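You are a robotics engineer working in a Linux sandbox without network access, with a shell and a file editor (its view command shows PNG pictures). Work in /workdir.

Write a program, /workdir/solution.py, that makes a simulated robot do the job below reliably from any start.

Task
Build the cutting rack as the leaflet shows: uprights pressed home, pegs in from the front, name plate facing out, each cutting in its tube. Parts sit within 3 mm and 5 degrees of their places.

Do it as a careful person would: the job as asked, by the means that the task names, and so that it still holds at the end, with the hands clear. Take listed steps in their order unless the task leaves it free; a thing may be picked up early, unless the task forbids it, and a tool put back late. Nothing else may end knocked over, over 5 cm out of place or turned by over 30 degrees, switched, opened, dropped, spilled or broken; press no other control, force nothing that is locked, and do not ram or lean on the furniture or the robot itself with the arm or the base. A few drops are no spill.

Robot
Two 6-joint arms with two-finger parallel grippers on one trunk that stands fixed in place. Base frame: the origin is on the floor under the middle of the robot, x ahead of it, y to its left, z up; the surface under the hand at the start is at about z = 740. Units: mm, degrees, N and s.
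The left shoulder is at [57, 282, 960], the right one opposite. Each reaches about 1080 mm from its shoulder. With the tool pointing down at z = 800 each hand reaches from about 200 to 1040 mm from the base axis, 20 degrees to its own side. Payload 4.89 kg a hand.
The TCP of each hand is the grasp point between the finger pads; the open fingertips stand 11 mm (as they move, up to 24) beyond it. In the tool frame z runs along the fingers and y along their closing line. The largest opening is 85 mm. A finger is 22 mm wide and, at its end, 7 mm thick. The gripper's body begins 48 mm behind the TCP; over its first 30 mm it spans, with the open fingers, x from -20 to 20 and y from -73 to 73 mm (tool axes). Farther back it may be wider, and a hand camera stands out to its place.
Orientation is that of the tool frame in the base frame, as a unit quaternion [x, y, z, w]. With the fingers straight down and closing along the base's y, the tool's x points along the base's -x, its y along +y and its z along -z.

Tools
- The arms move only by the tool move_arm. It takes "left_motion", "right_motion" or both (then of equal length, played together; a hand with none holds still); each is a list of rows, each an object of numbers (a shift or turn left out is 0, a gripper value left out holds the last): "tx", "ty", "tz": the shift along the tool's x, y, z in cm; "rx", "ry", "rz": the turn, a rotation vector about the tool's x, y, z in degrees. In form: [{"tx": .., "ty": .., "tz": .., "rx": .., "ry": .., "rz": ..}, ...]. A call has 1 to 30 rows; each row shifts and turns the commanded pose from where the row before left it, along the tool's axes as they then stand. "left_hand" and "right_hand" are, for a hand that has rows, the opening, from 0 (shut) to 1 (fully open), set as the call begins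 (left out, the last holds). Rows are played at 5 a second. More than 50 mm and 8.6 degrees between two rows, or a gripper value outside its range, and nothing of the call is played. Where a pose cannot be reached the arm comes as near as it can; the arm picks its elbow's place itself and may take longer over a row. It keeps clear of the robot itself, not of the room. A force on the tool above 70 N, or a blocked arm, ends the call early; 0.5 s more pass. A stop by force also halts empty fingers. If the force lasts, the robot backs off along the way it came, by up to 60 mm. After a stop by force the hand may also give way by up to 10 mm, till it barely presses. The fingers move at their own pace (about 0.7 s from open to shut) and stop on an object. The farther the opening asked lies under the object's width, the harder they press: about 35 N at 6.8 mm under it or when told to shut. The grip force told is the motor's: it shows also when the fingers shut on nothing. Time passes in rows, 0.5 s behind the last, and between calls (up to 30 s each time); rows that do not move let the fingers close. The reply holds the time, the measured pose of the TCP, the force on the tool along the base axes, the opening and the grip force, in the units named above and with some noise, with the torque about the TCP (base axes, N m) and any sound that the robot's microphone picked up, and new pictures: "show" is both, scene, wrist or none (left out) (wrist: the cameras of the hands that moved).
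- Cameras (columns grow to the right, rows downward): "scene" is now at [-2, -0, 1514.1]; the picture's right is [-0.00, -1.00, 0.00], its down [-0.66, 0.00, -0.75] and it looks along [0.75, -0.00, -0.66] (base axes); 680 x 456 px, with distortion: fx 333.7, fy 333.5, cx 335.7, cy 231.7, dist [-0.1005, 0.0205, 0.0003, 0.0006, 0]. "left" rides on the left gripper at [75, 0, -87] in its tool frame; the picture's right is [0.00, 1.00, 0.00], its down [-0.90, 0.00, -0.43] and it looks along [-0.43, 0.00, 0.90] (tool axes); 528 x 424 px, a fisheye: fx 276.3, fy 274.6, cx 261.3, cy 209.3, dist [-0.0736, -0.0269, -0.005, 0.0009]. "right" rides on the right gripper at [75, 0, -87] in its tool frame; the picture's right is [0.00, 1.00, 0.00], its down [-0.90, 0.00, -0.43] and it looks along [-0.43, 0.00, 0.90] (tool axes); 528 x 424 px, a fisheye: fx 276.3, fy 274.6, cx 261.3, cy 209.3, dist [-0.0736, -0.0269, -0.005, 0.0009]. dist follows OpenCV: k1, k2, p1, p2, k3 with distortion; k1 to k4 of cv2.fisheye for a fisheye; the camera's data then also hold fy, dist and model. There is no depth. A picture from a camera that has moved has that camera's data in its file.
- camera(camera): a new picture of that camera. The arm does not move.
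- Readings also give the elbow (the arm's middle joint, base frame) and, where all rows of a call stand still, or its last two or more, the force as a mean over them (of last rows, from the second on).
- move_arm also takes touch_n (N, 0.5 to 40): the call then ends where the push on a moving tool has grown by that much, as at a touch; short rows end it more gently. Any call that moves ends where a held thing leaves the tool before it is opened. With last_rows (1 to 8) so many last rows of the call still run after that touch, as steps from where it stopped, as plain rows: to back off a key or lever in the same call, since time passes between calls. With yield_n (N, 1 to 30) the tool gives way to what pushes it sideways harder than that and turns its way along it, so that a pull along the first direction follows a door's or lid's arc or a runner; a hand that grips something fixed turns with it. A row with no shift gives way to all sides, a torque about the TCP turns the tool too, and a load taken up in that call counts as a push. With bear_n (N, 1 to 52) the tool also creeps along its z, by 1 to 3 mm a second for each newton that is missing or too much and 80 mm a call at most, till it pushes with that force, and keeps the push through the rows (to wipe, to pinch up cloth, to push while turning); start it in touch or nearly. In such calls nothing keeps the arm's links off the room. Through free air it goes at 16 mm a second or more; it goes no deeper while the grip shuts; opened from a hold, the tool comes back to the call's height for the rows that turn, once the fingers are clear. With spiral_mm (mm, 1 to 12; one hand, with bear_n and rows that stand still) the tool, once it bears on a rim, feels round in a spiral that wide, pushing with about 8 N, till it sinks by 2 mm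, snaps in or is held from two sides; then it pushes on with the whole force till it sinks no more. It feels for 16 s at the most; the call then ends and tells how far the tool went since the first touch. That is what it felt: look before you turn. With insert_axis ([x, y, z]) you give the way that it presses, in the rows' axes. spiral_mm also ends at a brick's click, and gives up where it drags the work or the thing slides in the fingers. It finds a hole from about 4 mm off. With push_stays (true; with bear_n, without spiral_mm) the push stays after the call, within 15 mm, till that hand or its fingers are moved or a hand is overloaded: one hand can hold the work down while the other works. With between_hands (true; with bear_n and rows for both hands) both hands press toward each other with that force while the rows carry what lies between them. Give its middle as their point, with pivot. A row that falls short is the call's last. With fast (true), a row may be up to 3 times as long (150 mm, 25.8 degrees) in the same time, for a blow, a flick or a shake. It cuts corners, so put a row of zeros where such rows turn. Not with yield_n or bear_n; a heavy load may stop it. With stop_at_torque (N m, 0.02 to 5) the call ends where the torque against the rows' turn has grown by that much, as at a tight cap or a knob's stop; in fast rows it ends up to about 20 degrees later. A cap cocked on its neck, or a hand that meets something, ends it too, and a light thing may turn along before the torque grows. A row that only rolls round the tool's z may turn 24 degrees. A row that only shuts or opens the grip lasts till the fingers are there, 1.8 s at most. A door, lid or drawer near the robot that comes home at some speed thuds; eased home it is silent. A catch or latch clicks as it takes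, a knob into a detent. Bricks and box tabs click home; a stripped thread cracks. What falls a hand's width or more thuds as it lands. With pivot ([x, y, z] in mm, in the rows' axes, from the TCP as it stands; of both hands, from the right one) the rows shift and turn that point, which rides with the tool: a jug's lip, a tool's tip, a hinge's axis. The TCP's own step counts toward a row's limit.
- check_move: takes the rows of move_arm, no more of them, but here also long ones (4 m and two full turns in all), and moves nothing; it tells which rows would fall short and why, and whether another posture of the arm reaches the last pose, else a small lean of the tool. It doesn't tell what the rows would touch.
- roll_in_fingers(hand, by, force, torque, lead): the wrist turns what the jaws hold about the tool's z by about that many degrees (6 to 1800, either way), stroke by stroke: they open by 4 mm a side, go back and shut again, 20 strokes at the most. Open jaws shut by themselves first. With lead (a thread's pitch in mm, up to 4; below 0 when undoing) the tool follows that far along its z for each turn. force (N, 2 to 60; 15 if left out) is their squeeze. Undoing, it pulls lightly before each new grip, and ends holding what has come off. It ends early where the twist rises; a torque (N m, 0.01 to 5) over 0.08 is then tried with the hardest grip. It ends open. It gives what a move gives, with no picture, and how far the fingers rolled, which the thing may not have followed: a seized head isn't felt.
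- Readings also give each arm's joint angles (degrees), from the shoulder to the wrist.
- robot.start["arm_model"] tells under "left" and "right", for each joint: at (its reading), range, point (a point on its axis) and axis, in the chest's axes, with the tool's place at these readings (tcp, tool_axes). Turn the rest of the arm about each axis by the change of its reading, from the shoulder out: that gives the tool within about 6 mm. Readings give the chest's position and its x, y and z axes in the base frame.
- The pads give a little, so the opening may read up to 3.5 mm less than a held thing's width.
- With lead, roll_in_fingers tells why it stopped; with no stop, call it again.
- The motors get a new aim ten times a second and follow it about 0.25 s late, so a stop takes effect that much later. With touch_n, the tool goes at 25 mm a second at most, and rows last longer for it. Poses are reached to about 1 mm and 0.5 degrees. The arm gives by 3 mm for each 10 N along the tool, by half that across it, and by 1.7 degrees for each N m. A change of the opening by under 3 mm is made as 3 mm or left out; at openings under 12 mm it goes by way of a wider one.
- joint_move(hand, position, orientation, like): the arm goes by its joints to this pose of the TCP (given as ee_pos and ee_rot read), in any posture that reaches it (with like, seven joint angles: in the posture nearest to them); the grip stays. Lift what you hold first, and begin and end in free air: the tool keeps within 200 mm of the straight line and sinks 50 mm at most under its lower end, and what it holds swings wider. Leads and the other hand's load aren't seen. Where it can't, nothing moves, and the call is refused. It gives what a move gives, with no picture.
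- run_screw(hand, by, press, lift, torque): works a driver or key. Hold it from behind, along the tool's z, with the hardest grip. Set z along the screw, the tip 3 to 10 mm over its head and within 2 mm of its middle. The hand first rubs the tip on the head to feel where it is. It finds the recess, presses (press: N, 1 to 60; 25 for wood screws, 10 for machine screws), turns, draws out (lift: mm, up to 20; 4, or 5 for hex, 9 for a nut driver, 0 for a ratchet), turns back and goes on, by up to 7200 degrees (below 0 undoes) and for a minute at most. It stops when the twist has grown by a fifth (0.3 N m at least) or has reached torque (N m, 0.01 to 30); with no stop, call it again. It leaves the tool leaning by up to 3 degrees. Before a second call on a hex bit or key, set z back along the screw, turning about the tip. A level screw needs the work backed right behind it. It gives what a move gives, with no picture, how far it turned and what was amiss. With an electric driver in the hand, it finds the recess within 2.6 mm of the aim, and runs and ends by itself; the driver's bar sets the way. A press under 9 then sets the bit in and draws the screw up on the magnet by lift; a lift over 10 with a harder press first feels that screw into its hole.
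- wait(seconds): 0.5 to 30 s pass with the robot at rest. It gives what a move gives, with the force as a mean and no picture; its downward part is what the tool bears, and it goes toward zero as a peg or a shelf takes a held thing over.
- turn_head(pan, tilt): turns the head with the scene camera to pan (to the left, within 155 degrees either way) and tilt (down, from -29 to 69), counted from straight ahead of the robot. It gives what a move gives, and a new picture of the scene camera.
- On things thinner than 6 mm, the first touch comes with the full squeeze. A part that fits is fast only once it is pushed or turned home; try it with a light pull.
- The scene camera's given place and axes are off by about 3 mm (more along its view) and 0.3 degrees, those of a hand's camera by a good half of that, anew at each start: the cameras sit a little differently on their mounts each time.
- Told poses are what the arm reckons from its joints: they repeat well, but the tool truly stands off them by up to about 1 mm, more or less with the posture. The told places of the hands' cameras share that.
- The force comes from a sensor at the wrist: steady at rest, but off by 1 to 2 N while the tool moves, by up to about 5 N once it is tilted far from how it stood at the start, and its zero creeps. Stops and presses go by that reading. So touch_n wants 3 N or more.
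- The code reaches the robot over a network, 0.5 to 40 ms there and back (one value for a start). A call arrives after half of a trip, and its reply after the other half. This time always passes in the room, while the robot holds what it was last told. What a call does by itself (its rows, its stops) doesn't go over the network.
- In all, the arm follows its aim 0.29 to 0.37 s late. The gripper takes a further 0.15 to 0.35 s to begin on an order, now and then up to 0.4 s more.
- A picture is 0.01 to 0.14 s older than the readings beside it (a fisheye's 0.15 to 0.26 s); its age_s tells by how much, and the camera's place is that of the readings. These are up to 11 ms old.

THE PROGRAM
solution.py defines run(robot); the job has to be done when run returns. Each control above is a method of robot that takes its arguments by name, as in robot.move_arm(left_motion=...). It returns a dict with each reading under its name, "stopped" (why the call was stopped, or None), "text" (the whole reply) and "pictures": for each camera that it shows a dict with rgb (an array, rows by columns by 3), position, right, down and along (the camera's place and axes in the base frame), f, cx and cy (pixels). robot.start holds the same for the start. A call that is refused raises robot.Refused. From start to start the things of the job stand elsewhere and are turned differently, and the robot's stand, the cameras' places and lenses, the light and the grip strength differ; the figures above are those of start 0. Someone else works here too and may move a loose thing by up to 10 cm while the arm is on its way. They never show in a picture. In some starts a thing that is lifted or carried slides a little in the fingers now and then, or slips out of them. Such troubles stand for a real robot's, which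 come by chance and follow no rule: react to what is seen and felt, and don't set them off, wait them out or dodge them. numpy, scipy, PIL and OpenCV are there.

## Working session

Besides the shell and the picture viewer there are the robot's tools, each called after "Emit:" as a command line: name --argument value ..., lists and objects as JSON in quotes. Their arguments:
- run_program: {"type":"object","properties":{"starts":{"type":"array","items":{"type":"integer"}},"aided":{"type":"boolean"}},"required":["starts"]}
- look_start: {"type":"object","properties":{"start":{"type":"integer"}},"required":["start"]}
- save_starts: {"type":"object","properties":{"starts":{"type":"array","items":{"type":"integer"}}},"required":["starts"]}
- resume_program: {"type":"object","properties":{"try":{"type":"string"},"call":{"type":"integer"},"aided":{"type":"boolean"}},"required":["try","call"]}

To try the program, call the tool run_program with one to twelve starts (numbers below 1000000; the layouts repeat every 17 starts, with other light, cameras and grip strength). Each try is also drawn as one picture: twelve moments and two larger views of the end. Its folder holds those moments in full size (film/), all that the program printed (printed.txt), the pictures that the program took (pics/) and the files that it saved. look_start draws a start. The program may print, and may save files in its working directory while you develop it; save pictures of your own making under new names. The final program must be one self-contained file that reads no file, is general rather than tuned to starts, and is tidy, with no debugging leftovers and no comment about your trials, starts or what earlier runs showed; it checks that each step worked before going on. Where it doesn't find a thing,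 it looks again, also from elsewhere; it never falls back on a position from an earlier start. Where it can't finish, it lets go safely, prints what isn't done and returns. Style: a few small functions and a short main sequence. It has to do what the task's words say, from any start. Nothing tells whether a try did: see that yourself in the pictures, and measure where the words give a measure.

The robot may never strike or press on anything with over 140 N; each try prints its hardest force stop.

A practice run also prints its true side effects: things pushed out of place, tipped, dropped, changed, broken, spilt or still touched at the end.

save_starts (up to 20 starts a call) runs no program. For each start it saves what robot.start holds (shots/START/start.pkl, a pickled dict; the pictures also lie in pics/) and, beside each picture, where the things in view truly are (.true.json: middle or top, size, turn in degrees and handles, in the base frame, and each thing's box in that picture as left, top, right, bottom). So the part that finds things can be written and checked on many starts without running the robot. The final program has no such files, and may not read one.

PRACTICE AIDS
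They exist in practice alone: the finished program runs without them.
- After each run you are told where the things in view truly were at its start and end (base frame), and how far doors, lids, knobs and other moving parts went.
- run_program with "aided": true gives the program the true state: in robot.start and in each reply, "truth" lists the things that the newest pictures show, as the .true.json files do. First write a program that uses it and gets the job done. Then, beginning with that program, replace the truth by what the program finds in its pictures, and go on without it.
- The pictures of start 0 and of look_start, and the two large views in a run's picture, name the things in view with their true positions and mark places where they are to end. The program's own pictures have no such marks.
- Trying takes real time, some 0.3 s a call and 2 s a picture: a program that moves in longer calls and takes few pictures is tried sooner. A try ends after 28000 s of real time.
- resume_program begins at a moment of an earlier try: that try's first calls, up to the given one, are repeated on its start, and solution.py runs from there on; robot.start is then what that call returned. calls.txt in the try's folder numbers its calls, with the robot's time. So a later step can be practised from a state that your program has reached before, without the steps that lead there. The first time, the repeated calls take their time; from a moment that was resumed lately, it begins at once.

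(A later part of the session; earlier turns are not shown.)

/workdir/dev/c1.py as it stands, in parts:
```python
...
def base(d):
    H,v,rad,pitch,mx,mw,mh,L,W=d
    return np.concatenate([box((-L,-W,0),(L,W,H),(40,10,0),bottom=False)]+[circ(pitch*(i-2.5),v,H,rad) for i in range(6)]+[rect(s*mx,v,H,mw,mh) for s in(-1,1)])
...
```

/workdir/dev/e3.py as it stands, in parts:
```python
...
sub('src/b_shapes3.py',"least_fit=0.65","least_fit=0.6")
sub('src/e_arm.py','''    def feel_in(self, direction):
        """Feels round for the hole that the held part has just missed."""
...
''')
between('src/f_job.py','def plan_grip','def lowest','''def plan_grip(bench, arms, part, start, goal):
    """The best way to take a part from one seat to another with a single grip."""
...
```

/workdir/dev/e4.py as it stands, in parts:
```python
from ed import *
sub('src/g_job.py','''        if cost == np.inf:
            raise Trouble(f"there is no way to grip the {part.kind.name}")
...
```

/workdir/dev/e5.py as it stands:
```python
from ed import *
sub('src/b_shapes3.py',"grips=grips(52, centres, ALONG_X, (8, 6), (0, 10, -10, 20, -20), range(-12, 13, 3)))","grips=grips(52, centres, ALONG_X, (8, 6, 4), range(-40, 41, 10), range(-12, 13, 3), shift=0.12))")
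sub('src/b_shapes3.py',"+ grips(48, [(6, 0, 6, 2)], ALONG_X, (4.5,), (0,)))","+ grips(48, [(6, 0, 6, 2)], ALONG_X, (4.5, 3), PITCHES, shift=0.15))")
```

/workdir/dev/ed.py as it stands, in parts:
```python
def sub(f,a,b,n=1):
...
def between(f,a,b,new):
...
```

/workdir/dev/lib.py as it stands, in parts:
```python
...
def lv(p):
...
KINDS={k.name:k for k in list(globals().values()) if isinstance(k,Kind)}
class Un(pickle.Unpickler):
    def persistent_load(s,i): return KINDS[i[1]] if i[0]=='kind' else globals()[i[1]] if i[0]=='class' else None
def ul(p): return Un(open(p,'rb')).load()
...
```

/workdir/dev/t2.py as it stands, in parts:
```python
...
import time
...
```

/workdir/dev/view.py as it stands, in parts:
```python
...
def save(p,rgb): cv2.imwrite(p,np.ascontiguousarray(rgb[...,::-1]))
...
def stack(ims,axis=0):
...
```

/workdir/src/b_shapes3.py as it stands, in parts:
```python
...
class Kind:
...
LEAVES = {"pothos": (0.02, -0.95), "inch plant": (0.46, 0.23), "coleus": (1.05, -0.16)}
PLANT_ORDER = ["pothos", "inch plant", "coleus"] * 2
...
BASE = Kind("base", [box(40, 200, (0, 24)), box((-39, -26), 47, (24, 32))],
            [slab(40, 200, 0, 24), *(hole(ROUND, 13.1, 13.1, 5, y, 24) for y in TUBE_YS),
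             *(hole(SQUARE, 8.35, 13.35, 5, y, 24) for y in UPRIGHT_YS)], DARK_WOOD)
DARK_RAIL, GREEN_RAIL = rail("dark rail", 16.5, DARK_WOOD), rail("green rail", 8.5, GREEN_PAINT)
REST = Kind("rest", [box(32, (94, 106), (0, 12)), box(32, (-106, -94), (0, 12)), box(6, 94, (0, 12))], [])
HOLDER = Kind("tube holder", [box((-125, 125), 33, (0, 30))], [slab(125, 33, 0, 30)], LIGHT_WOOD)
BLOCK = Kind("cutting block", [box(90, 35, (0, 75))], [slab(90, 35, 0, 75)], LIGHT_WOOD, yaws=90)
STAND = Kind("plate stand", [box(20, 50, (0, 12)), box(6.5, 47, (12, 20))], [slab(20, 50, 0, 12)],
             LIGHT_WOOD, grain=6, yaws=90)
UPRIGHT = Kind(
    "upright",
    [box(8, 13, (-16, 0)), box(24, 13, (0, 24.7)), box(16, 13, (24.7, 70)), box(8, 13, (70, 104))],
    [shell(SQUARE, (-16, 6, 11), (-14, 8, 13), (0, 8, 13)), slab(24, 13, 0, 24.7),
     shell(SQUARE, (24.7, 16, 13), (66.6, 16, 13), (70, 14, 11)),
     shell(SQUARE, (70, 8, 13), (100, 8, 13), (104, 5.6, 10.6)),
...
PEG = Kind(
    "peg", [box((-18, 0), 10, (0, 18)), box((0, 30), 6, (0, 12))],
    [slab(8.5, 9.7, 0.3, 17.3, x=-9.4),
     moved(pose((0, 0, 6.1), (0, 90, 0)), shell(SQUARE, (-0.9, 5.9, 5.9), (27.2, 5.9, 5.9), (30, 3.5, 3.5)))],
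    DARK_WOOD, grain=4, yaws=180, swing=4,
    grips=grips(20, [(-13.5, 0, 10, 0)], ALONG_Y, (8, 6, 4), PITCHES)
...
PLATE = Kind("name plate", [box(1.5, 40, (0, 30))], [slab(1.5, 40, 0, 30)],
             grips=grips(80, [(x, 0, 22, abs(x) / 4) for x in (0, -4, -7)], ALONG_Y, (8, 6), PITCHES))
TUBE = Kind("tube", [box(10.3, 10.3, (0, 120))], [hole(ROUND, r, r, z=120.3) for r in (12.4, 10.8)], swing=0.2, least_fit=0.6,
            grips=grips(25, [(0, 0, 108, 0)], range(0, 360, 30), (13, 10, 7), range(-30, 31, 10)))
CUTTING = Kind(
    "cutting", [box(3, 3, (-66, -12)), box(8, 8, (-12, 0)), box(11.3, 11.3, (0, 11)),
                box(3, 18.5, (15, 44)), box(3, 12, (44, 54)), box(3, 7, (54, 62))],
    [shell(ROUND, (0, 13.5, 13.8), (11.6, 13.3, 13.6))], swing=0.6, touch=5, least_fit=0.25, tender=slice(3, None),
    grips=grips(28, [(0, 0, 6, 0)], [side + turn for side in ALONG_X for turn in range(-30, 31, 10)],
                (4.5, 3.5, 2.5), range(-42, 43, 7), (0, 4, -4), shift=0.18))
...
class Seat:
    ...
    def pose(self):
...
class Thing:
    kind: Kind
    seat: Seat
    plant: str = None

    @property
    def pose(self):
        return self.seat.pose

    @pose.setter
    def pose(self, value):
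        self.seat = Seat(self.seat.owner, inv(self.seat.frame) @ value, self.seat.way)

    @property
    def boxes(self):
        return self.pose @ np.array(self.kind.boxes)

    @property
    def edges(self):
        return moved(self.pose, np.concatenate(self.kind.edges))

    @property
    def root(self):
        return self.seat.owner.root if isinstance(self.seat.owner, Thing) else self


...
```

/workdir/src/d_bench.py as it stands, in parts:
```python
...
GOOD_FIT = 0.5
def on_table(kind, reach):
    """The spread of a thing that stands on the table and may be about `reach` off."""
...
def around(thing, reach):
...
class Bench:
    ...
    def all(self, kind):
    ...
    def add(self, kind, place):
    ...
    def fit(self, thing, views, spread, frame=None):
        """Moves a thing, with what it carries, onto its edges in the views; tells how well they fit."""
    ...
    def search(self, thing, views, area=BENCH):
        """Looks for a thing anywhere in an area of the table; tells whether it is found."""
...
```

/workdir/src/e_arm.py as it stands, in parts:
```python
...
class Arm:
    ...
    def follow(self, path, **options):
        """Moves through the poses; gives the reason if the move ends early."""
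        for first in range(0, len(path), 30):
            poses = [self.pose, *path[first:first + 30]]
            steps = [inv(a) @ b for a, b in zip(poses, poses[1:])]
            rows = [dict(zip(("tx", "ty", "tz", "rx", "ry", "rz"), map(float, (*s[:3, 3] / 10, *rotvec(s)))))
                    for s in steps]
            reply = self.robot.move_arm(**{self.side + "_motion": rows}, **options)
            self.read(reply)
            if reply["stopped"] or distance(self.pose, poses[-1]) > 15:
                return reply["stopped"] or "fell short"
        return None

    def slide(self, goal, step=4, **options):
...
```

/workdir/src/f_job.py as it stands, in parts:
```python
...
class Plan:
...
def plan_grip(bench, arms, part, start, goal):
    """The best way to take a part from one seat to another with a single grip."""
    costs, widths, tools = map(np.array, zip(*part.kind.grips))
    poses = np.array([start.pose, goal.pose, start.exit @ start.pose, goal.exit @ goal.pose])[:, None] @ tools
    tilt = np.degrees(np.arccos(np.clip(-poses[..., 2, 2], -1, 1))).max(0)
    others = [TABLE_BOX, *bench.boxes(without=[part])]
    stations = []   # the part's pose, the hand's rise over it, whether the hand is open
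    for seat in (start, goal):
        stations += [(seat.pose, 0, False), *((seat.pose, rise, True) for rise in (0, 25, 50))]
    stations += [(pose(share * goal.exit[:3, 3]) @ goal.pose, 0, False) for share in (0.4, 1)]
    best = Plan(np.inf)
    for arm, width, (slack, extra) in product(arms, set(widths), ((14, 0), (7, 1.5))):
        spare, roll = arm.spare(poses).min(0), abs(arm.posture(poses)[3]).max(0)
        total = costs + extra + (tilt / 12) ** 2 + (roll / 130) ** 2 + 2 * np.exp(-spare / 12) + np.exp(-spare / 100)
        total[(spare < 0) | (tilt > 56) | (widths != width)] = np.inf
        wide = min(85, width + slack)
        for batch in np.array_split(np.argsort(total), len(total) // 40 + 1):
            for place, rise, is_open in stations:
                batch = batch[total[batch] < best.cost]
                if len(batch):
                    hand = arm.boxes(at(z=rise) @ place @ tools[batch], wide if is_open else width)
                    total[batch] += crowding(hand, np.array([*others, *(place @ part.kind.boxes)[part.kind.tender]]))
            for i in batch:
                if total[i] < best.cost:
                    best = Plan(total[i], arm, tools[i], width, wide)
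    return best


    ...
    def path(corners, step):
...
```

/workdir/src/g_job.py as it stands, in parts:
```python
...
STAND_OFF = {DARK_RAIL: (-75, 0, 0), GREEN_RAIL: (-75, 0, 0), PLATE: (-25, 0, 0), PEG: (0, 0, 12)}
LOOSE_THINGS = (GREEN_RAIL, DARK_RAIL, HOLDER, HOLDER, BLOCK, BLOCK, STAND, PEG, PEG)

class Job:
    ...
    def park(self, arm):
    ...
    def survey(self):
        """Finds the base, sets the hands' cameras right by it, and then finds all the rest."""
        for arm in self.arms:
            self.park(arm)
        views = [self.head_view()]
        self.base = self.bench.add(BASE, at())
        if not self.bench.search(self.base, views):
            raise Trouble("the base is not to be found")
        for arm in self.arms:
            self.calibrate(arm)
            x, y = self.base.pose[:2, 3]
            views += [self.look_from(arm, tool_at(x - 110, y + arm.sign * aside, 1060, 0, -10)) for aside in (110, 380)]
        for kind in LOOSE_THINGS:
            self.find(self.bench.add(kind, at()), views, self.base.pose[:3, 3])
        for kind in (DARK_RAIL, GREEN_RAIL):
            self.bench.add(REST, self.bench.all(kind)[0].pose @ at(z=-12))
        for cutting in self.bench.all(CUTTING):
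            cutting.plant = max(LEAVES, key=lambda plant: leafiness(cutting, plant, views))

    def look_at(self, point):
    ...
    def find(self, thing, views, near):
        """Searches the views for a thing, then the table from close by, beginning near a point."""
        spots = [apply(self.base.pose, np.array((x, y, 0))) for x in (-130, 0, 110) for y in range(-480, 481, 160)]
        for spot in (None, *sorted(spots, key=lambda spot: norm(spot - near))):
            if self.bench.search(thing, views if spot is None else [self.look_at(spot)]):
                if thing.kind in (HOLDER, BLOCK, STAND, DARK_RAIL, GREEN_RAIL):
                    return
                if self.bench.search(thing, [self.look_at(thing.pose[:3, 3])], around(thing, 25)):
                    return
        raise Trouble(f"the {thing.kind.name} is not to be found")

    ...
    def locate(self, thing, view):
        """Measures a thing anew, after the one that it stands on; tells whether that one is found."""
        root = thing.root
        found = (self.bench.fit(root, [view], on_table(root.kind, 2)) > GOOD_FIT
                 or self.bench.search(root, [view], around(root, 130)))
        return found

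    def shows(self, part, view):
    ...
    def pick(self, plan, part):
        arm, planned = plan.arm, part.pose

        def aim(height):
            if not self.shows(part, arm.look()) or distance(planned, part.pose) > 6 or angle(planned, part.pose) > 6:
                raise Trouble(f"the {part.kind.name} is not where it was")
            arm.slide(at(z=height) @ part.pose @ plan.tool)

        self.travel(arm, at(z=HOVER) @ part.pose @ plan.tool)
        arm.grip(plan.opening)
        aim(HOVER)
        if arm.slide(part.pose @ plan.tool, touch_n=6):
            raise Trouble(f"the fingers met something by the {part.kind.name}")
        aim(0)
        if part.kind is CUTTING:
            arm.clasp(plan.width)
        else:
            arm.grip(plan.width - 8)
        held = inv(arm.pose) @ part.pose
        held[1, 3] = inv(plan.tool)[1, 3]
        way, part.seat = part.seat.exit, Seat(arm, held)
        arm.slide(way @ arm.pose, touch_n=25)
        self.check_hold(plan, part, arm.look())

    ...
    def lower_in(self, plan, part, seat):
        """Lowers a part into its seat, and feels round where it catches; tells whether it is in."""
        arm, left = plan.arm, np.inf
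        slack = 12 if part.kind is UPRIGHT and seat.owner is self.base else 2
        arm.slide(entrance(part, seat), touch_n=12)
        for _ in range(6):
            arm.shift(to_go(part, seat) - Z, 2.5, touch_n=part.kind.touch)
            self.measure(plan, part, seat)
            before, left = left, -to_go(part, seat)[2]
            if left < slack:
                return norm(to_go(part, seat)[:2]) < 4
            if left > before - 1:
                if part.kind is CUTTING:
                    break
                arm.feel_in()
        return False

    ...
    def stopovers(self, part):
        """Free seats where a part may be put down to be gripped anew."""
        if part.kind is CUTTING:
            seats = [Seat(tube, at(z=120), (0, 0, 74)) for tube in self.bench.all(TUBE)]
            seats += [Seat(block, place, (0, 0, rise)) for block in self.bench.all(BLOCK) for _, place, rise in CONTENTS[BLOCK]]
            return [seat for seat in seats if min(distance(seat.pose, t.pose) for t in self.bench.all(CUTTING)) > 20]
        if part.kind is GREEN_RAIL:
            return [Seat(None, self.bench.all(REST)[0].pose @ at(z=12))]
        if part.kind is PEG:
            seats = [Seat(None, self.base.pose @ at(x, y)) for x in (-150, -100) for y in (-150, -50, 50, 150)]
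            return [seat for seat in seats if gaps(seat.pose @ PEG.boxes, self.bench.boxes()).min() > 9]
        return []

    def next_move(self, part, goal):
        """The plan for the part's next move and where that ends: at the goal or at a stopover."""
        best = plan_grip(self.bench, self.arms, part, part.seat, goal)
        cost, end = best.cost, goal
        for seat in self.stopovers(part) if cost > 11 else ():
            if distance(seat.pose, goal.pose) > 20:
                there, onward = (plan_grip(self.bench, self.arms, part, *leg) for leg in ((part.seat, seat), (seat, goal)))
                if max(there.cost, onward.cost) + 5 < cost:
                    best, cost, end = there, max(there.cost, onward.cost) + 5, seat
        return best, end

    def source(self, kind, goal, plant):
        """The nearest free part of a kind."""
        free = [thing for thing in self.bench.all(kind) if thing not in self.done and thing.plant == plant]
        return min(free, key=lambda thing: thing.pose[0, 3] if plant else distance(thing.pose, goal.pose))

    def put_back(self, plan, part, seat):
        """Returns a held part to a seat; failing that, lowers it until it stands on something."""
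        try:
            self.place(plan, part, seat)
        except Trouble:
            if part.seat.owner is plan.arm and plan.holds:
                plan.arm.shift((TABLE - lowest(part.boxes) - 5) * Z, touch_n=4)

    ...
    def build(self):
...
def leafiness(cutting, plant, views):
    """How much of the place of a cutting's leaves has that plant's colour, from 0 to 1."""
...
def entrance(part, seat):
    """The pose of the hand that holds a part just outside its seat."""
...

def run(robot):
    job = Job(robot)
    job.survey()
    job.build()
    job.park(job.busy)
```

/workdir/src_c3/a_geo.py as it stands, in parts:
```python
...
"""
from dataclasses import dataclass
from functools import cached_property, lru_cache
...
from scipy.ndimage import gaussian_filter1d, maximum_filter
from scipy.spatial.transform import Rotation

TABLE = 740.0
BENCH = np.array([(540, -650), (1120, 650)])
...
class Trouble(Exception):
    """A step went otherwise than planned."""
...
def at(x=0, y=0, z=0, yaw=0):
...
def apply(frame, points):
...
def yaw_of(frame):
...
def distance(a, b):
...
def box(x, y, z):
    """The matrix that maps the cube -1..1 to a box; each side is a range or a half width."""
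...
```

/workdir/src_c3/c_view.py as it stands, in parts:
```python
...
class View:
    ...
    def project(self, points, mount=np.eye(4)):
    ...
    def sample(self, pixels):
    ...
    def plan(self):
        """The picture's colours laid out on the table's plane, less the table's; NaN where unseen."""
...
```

View /workdir/tmp/a.png

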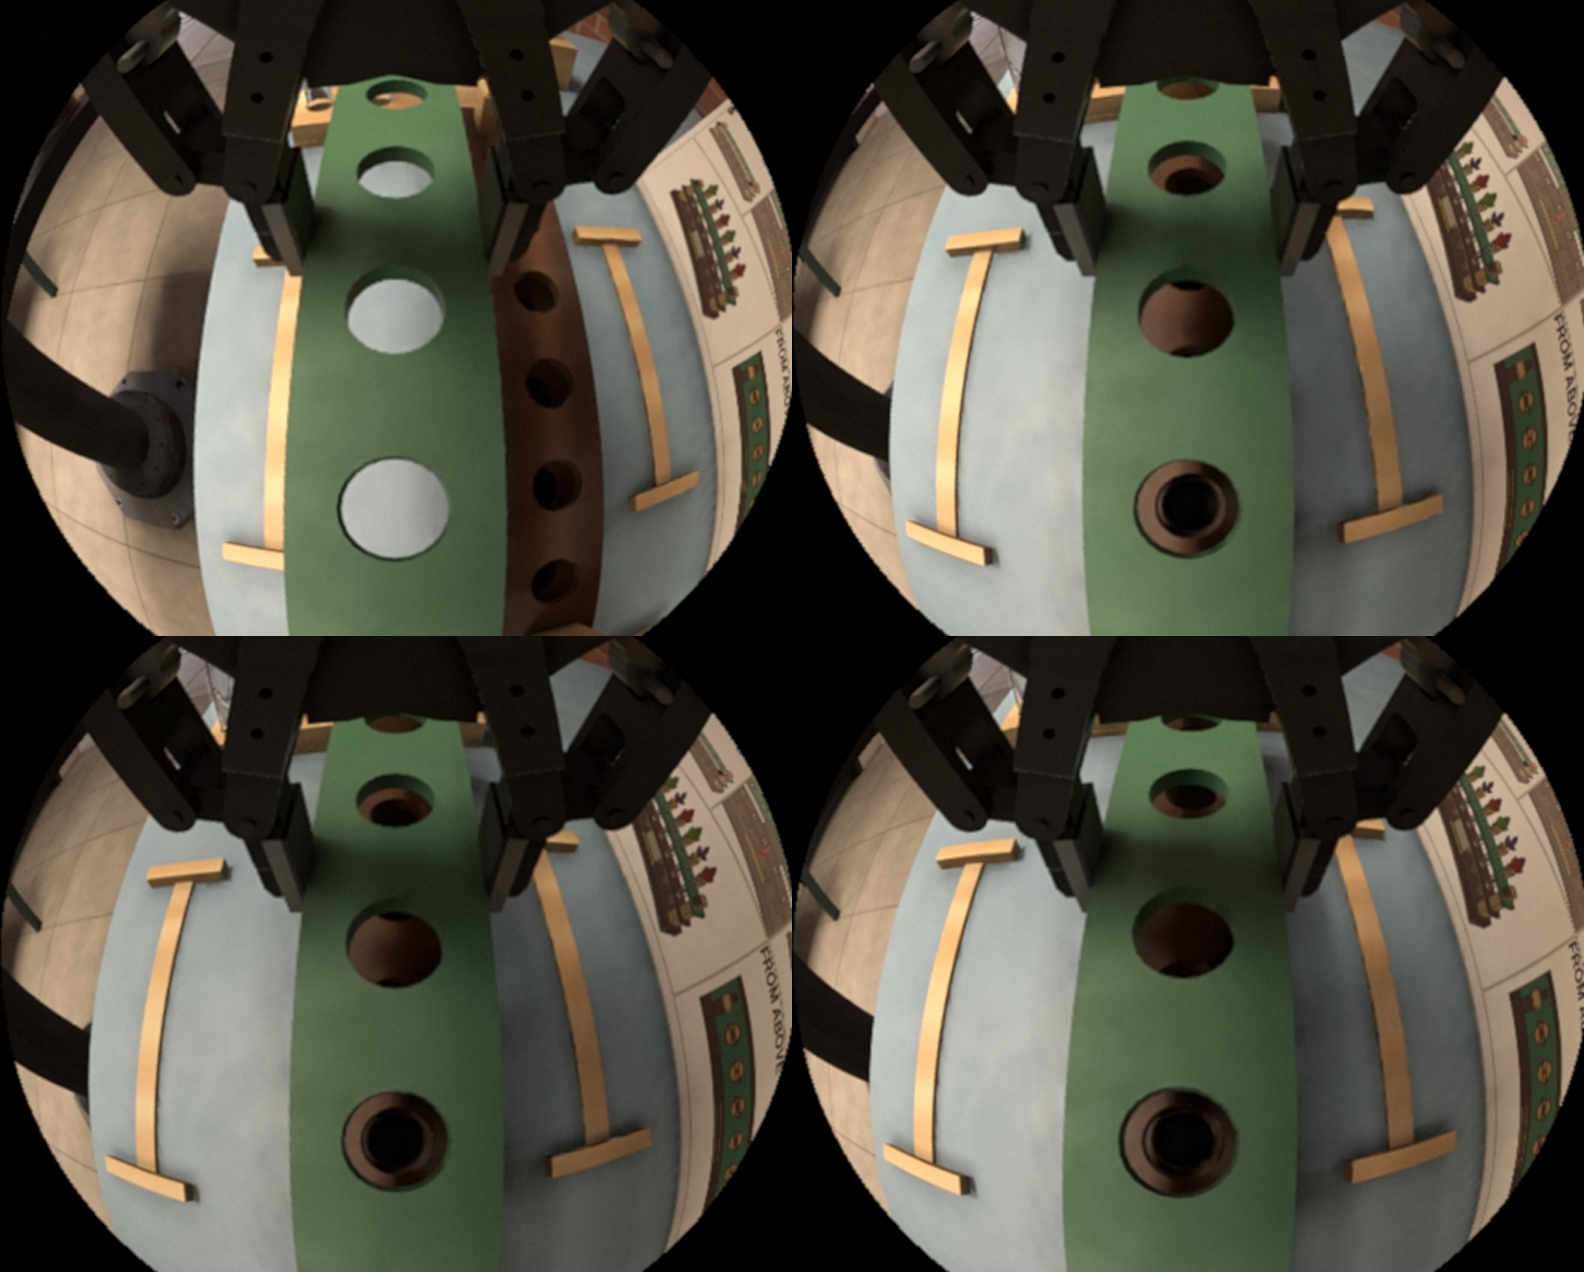

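```bash
cd /workdir && for f in runs/0{1[5-9],2}*/log.txt; do grep -H -B2 -A1 'left the tool\|not in the fingers\|moved in the fingers' $f | grep -v 'fit[0-9]' | sed 's/runs.//; s/.log.txt//' | cut -c1-190; done | head -50; grep -h "touch_n=25" runs/02[13]*/log.txt | awk '{print $NF}' | sort | uniq -c | sort -rn | head -5
```

```text
017_start0-[409|697] PLACE cutting [857.9 186.3 869.6]
017_start0:[412|701] TROUBLE in check_hold : the cutting has moved in the fingers
017_start0-[412|701] Traceback (most recent call last):
--
017_start0-           ~^^^^^^^^
017_start0-  File "solution.py", line 857, in check_hold
017_start0:    raise Trouble(f"the {part.kind.name} has moved in the fingers")
017_start0:<run_path>.Trouble: the cutting has moved in the fingers
017_start0-
018_start3-[184|317]   l grip 12.0 -> 20.1 20.3 F [0.1, -0.3, 0.2] 
018_start3:[185|319]   !! stopped in row 8 (left hand): the held thing left the tool; the commanded pose is now the measured one | []
018_start3-[185|319]   l move touch_n=25 err [ 0.2 -0.1 -1.7] 0.2deg F [0.0, -0.1, -0.1] 12.1 stopped in row 8 (
021_start14:[59|109] TROUBLE in check_hold : the upright has moved in the fingers
021_start14-[59|109] RECOVER upright
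--
021_start14:[62|111] TROUBLE in check_hold : the upright has moved in the fingers
021_start14-[63|113]   l move touch_n=4 err [ 0.1 -0.2 49.2] 0.3deg F [0.3, 0.2, 0.6] 26.0 stopped in row 3 (
021_start8-[141|240]   r grip 44.0 -> 52.4 32.5 F [0.6, -1.3, 1.1] 
021_start8:[142|242]   !! stopped in row 8 (right hand): the held thing left the tool; the commanded pose is now the measured one | []
021_start8-[142|242]   r move touch_n=25 err [ 0.2  0.1 -0.1] 0.5deg F [0.5, -1.8, 0.7] 42.0 stopped in row 8 (
021_start8:[144|243] TROUBLE in check_hold : the green rail is not in the fingers
021_start8-[144|243] RECOVER green rail
--
021_start8:[410|658] TROUBLE in check_hold : the tube has moved in the fingers
021_start8-[410|658] RECOVER tube
023_start16:[322|545] TROUBLE in check_hold : the tube has moved in the fingers
023_start16-[322|545] RECOVER tube
     40 20.0
     30 26.0
     30 24.9
     26 24.8
     22 19.9
```

```bash
cd /workdir/dev && cat > t17.py <<'E'
from lib import *
import json
for s in range(17):
    fs=sorted(glob.glob(f'/workdir/runs/0[12]*_start{s}/ck0.pkl'))
    if not fs: continue
    run=os.path.dirname(fs[-1])
    try: j,_=ul(fs[-1])
    except Exception as e: print(s,'err',e); continue
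    vid=min(int(os.path.basename(f)[1:-4]) for f in glob.glob(run+'/v*.pkl')); v=lv(f'{run}/v{vid}.pkl')
    B=j.base.pose; out=[]
    for y in (-200,0,200):
        xs=np.arange(-320,-60,1.); P=apply(B,np.stack([xs,0*xs+y,0*xs],1))
        c=np.log(v.sample(v.project(P)[None])[0].clip(0)+8); bl=c[:,2]-c[:,0]
        out.append(xs[np.argmax(bl>bl.max()-0.35*(bl.max()-bl[:20].mean()))])
    print(s,B[:2,3],round(yaw_of(B)),out,(inv(B)@j.bench.all(DARK_RAIL)[0].pose)[:2,3])
E
python3 t17.py
```

```text
1 [811.67  61.68] -5 [np.float64(-202.0), np.float64(-221.0), np.float64(-239.0)] [-106.02   -9.62]
2 [852.04   6.88] 7 [np.float64(-243.0), np.float64(-221.0), np.float64(-199.0)] [-123.42   18.93]
3 [770.35   9.36] -3 [np.float64(-225.0), np.float64(-237.0), np.float64(-248.0)] [-111.7    -4.77]
4 [779.49  85.31] 0 [np.float64(-235.0), np.float64(-236.0), np.float64(-235.0)] [-124.09    4.05]
5 [770.95 162.47] -3 [np.float64(-222.0), np.float64(-230.0), np.float64(-238.0)] [-99.21 -18.39]
6 [875.27  95.76] -1 [np.float64(-241.0), np.float64(-244.0), np.float64(-248.0)] [-136.73    4.41]
7 [788.69 145.85] -2 [np.float64(-205.0), np.float64(-212.0), np.float64(-219.0)] [-108.67   -7.71]
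8 [865.9  -14.28] -2 [np.float64(-226.0), np.float64(-235.0), np.float64(-244.0)] [-152.1     9.97]
9 [796.23  43.46] -6 [np.float64(-194.0), np.float64(-215.0), np.float64(-236.0)] [-111.19   -3.93]
10 [853.91   4.59] -8 [np.float64(-199.0), np.float64(-227.0), np.float64(-256.0)] [-132.58  -17.72]
11 [845.27 -62.97] 0 [np.float64(-214.0), np.float64(-217.0), np.float64(-215.0)] [-104.2    13.58]
12 [817.33  38.7 ] -1 [np.float64(-227.0), np.float64(-231.0), np.float64(-235.0)] [-135.47   -2.92]
13 [835.49   8.06] -3 [np.float64(-196.0), np.float64(-208.0), np.float64(-219.0)] [-101.15   -1.9 ]
14 [731.72 107.26] -3 [np.float64(-194.0), np.float64(-202.0), np.float64(-211.0)] [-101.78   -7.13]
15 [778.79  86.31] 3 [np.float64(-253.0), np.float64(-240.0), np.float64(-227.0)] [-172.29   11.38]
16 [757.68 -41.42] -4 [np.float64(-213.0), np.float64(-226.0), np.float64(-240.0)] [-141.79  -18.85]
```

```bash
cd /workdir/dev && cat > e6.py <<'E'
from ed import *
sub('src/b_shapes3.py','REST = Kind("rest", [box(32, (94, 106), (0, 12)), box(32, (-106, -94), (0, 12)), box(6, 94, (0, 12))], [])',
 'REST = Kind("rail rest", [box(35, (96, 112), (0, 12)), box(35, (-112, -96), (0, 12)), box(10, 96, (0, 5))], [])')
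sub('src/b_shapes3.py','''    plant: str = None

''','''    plant: str = None
    snags: tuple = ()       # the grips at which the fingers met something

''')
sub('src/f_job.py','''    poses = np.array([start.pose,''','''    for snag in part.snags:
        costs = costs + 5 * (abs((tools - snag) / (0.25, 0.25, 0.25, 15)).max((1, 2)) < 1)
    poses = np.array([start.pose,''')
sub('src/g_job.py','''touch_n=6):
            raise''','''touch_n=6):
            part.snags += (plan.tool,)
            raise''')
sub('src/g_job.py','''        found = (self.bench.fit(root, [view], on_table(root.kind, 2)) > GOOD_FIT
                 or self.bench.search(root, [view], around(root, 130)))
        return found
''','''        return (self.bench.fit(root, [view], on_table(root.kind, 2)) > GOOD_FIT
                or self.bench.search(root, [view], around(root, 130)))
''')
sub('src/g_job.py','''        arm.slide(entrance(part, seat), touch_n=12)
''','''        for _ in range(2):  # the second move takes out what the first one missed
            arm.slide(entrance(part, seat), touch_n=12)
''')
sub('src/g_job.py','for x in (-150, -100) for y in (-150, -50, 50, 150)]','for x in (-135, -90) for y in (-170, -55, 55, 170)]')
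between('src/g_job.py','    def next_move','    def put_back','''    def next_move(self, part, goal):
        """The plan for the part's next move and where that ends: at the goal or at a stopover."""
        best = plan_grip(self.bench, self.arms, part, part.seat, goal)
        cost, end = best.cost, goal
        for seat in self.stopovers(part) if cost > 11 else ():
            if distance(seat.pose, goal.pose) > 20:
                legs = [plan_grip(self.bench, self.arms, part, *leg) for leg in ((part.seat, seat), (seat, goal))]
                detour = 4 + norm([leg.cost for leg in legs])
                if detour < cost:
                    best, cost, end = legs[0], detour, seat
        return best, end

    def sources(self, kind, goal, plant):
        """The free parts of a kind, the handiest first."""
        free = [thing for thing in self.bench.all(kind) if thing not in self.done and thing.plant == plant]
        return sorted(free, key=lambda thing: thing.pose[0, 3] if plant else distance(thing.pose, goal.pose))

''')
E
python3 e6.py; grep -n "source" ../src/g_job.py
```

```text
255:    def sources(self, kind, goal, plant):
292:        part = self.source(kind, goal, plant)
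310:        arm = min(self.arms, key=lambda arm: norm(arm.shoulder - self.source(CUTTING, goal, plant).pose[:3, 3]))
325:            possible = (i for i, (goal, plant) in enumerate(goals) if self.next_move(self.source(CUTTING, goal, plant), goal)[0].arm)
```

```bash
cd /workdir/dev && cat > e7.py <<'E'
from ed import *
between('src/g_job.py','    def sources','    def put_back','''    def free(self, kind, plant=None):
        return [thing for thing in self.bench.all(kind) if thing not in self.done and thing.plant == plant]

    def source(self, kind, goal, plant=None):
        """The handiest free part of a kind that a hand can bring to the goal, if there is one."""
        parts = sorted(self.free(kind, plant),
                       key=lambda part: part.pose[0, 3] if plant else distance(part.pose, goal.pose))
        return next((part for part in parts if self.next_move(part, goal)[0].arm), None)

''')
sub('src/g_job.py','''        part = self.source(kind, goal, plant)
        for _ in range(8):''','''        part = self.source(kind, goal, plant) or self.free(kind, plant)[0]
        for _ in range(8):''')
sub('src/g_job.py','''        arm = min(self.arms, key=lambda arm: norm(arm.shoulder - self.source(CUTTING, goal, plant).pose[:3, 3]))
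''','''        cutting = min(self.free(CUTTING, plant), key=lambda part: part.pose[0, 3])
        arm = min(self.arms, key=lambda arm: norm(arm.shoulder - cutting.pose[:3, 3]))
''')
sub('src/g_job.py','''            possible = (i for i, (goal, plant) in enumerate(goals) if self.next_move(self.source(CUTTING, goal, plant), goal)[0].arm)
''','''            possible = (i for i, entry in enumerate(goals) if self.source(CUTTING, *entry))
''')
sub('src/g_job.py','''        self.base = self.bench.add(BASE, at())
        if not self.bench.search(self.base, views):
            raise Trouble("the base is not to be found")
''','''        self.base = self.bench.add(BASE, at(*BENCH.mean(0), TABLE))
        self.find(self.base, views, self.base.pose[:3, 3])
''')
sub('src/g_job.py','''        for cutting in self.bench.all(CUTTING):
            cutting.plant = max(LEAVES, key=lambda plant: leafiness(cutting, plant, views))
''','''        cuttings = self.bench.all(CUTTING)
        scores = [[leafiness(cutting, plant, views) for plant in PLANT_ORDER] for cutting in cuttings]
        for cutting, i in zip(cuttings, linear_sum_assignment(scores, maximize=True)[1]):
            cutting.plant = PLANT_ORDER[i]
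''')
sub('src/g_job.py','''                if thing.kind in (HOLDER, BLOCK, STAND, DARK_RAIL, GREEN_RAIL):
''','''                if thing.kind not in (PEG, UPRIGHT):
''')
sub('src/a_geo.py','from scipy.spatial','from scipy.optimize import linear_sum_assignment\nfrom scipy.spatial')
sub('src/a_geo.py','from dataclasses','from collections import Counter\nfrom contextlib import suppress\nfrom dataclasses')
sub('src/e_arm.py','''            reply = self.robot.move_arm(**{self.side + "_motion": rows}, **options)
''','''            try:
                reply = self.robot.move_arm(**{self.side + "_motion": rows}, **options)
            except self.robot.Refused as refusal:
                return str(refusal)
''')
sub('src/g_job.py','LOOSE_THINGS =','KIT = {UPRIGHT: 2, DARK_RAIL: 1, GREEN_RAIL: 1, PEG: 2, PLATE: 1, TUBE: 6, CUTTING: 6}\nLOOSE_THINGS =')
between('src/g_job.py','def run(robot)',None,'''def run(robot):
    job = Job(robot)
    try:
        job.survey()
        job.build()
        print("The rack is built.")
    except Trouble as trouble:
        missing = Counter(KIT) - Counter(part.kind for part in job.done)
        print(f"Giving up: {trouble}. Not in place:", ", ".join(f"{n} x {kind.name}" for kind, n in missing.items()))
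    with suppress(Trouble):
        job.park(job.busy or job.arms[0])

''')
E
python3 e7.py; cd ..; ./mk.sh; cd dev; cat mklay.py; export OMP_NUM_THREADS=1 OPENBLAS_NUM_THREADS=1; python3 mklay.py 023; (python3 t2.py 0 1 2 3 4 5 6 7 8 > ../tmp/o1 & python3 t2.py 9 10 11 12 13 14 15 16 > ../tmp/o2; wait); cat ../tmp/o1 ../tmp/o2
```

```text
1237 solution.py
from lib import *
import re
for d in glob.glob(f'/workdir/runs/{sys.argv[1]}*'):
    s=int(d.split('start')[-1])%17
    if os.path.exists(f'/workdir/tmp/lay{s}.pkl'): continue
    j,_=ul(d+'/ck0.pkl'); pickle.dump([(t.kind.name,t.pose) for t in j.bench.things if t.seat.owner is None and t.kind is not REST],open(f'/workdir/tmp/lay{s}.pkl','wb'))
0 uL1 uR1 dL1 gL14 pL3 pL5 nR4 tL2 tL2 tL3 tR4 tR3 tR3 cR4 cL4 cR7 cR5 cL7 cL7 cL14 cL3 8s
1 uL0 uR0 dL1 gR12 pL4 pL2 pL7 nR4 tL2 tL2 tL2 tR3 tR2 tR2 cR10 cR6 cR4 cL4 cL4 cL3 4s
2 uL1 uR1 dL2 gL18 pL2 pL1 pR3 nR4 tL2 tL3 tL3 tR4 tR3 tR3 cL10 cR10 cL7 cR6 cR6 cL9 4s
3 uL0 uR0 dR1 gR4 pL3 pL2 pL4 nR3 tL2 tL2 tL2 tR2 tR2 tR2 cR5 cL5 cL4 cR3 cR2 cL2 5s
4 uL0 uR0 dL1 gL1 pL2 pL3 nR3 tL2 tL2 tL3 tL2 tL2 tL3 cL9 cR4 cL3 cL3 cR5 cL2 4s
5 uL0 uR0 dL1 gL1 pL3 pL2 nL4 tL2 tL2 tL2 tL2 tL2 tL2 cL8 cR5 cL3 cL3 cR7 cL2 3s
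6 uL2 uR1 dL2 gL10 pL3 pL5 nR4 tL3 tL3 tL3 tR7 tL4 tR4 cR5 cL7 cR11 cR9 cL9 cL9 cL6 8s
7 uL0 uR1 dL1 gL2 pL2 pL4 nL4 tL2 tL2 tL2 tL3 tL2 tL2 cL7 cR7 cR5 cL3 cL3 cL2 3s
8 uL1 uR1 dR2 gR15 pL3 pL2 pR3 nR4 tL4 tL3 tL4 tR3 tR3 tR3 cL6 cR5 cR10 cL9 cR6 cR8 cR4 cL4 11s
9 uL0 uR0 dL1 gR7 pL2 pL4 nR3 tL2 tL2 tL2 tR3 tR2 tR2 cR8 cL5 cL4 cR12 cL2 cR4 cL2 6s
10 uL1 uR2 dR2 gL15 pL4 pL3 pL6 nR4 tL3 tL3 tL3 tR3 tR3 tR2 cR11 cL10 cR6 cR4 cL4 cR7 cL13 cL4 9s
11 uL1 uR1 dR1 gR19 pL2 pL6 pR2 nR3 tL3 tL3 tR4 tR3 tR2 tR2 cL5 cR4 cL10 cR7 cR4 cL4 cR4 8s
12 uL1 uR1 dL1 gL8 pL2 pL4 nR3 tL2 tL2 tL2 tR3 tR2 tR2 cR9 cL6 cL5 cR4 cR5 cL2 3s
13 uL1 uR1 dL2 gL15 pL2 pL7 nR4 tL2 tL3 tL3 tR3 tR3 tR2 cR9 cL8 cL6 cR12 cL4 cR5 cL5 6s
14 uL0 uR2 dL1 gL1 pL2 pL2 nR3 tL2 tL2 tL2 tR2 tR2 tR2 cR7 cR3 cL3 cL3 cR3 cL2 4sTraceback (most recent call last):
  File "/workdir/dev/mklay.py", line 6, in <module>
    j,_=ul(d+'/ck0.pkl'); pickle.dump([(t.kind.name,t.pose) for t in j.bench.things if t.seat.owner is None and t.kind is not REST],open(f'/workdir/tmp/lay{s}.pkl','wb'))
        ~~^^^^^^^^^^^^^^
  File "/workdir/dev/lib.py", line 47, in ul
    def ul(p): return Un(open(p,'rb')).load()
                      ~~~~~~~~~~~~~~~~~~~~~^^
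  File "/workdir/dev/lib.py", line 46, in persistent_load
    def persistent_load(s,i): return KINDS[i[1]] if i[0]=='kind' else globals()[i[1]] if i[0]=='class' else None
                                     ~~~~~^^^^^^
KeyError: 'rest'
Traceback (most recent call last):
  File "/workdir/dev/t2.py", line 8, in <module>
    for n,T in load(f'/workdir/tmp/lay{s}.pkl'): j.bench.add(K[n],T)
               ~~~~^^^^^^^^^^^^^^^^^^^^^^^^^^^^
  File "/workdir/dev/view.py", line 3, in load
    def load(p): return pickle.load(open(p,'rb'))
                                    ~~~~^^^^^^^^
FileNotFoundError: [Errno 2] No such file or directory: '/workdir/tmp/lay15.pkl'
```

```bash
cd /workdir/dev && cat > t18.py <<'E'
from lib import *
ims=[]
for s in range(1,17):
    fs=sorted(glob.glob(f'/workdir/runs/0[12]*_start{s}/ck0.pkl')); run=os.path.dirname(fs[-1])
    j,_=ul(fs[-1]); B=j.base.pose
    vid=min(int(os.path.basename(f)[1:-4]) for f in glob.glob(run+'/v*.pkl')); v=lv(f'{run}/v{vid}.pkl')
    P=B[:3,3]+(330,0,30); u,w=v.project(P).astype(int)
    im=np.pad(v.lens['rgb'],((100,100),(100,100),(0,0)))[w+100-45:w+100+30,u+100-80:u+100+80]
    ims.append(cv2.resize(im,None,fx=3,fy=3,interpolation=cv2.INTER_CUBIC))
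save('/workdir/tmp/a.png',stack([stack(ims[i:i+4],1) for i in range(0,16,4)],0))
E
python3 t18.py
```

```text
Traceback (most recent call last):
  File "/workdir/dev/t18.py", line 5, in <module>
    j,_=ul(fs[-1]); B=j.base.pose
        ~~^^^^^^^^
  File "/workdir/dev/lib.py", line 47, in ul
    def ul(p): return Un(open(p,'rb')).load()
                      ~~~~~~~~~~~~~~~~~~~~~^^
  File "/workdir/dev/lib.py", line 46, in persistent_load
    def persistent_load(s,i): return KINDS[i[1]] if i[0]=='kind' else globals()[i[1]] if i[0]=='class' else None
                                     ~~~~~^^^^^^
KeyError: 'rest'
```

View /workdir/tmp/a.png

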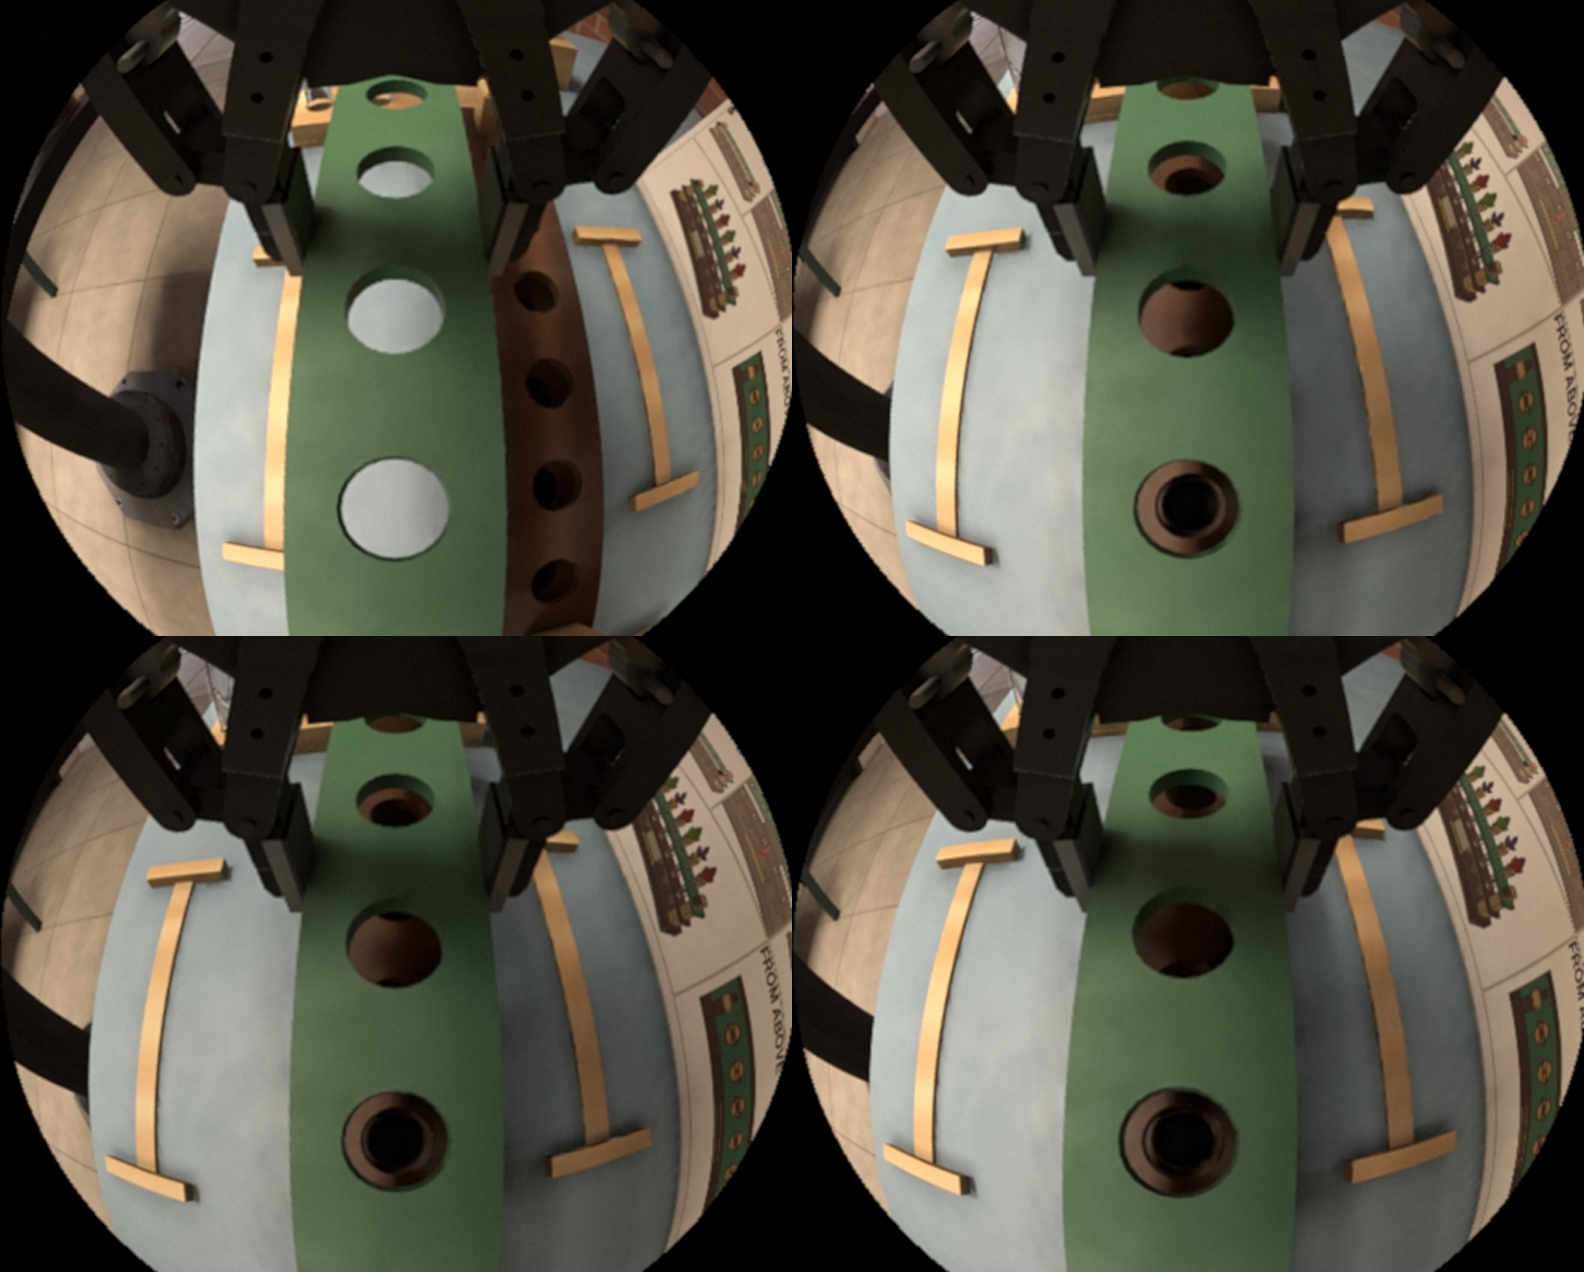

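```bash
cd /workdir/dev && sed -i "s/^class Un(pickle/KINDS['rest']=REST\nclass Un(pickle/" lib.py && python3 mklay.py 023 && python3 t2.py 15 16 && sed -i 's/(330,0,30)/(290,0,10)/' t18.py && python3 t18.py
```

```text
15 uL0 uR0 dL1 gL2 pL2 pL4 nR4 tL2 tL2 tL3 tL2 tL2 tL4 cR9 cR4 cL4 cL3 cR5 cL2 4s
16 uL0 uR0 dR1 gR1 pL4 pL2 pL4 nR3 tL2 tL2 tL2 tR2 tR2 tR2 cL5 cR4 cR3 cL2 cR2 cL5 5s
```

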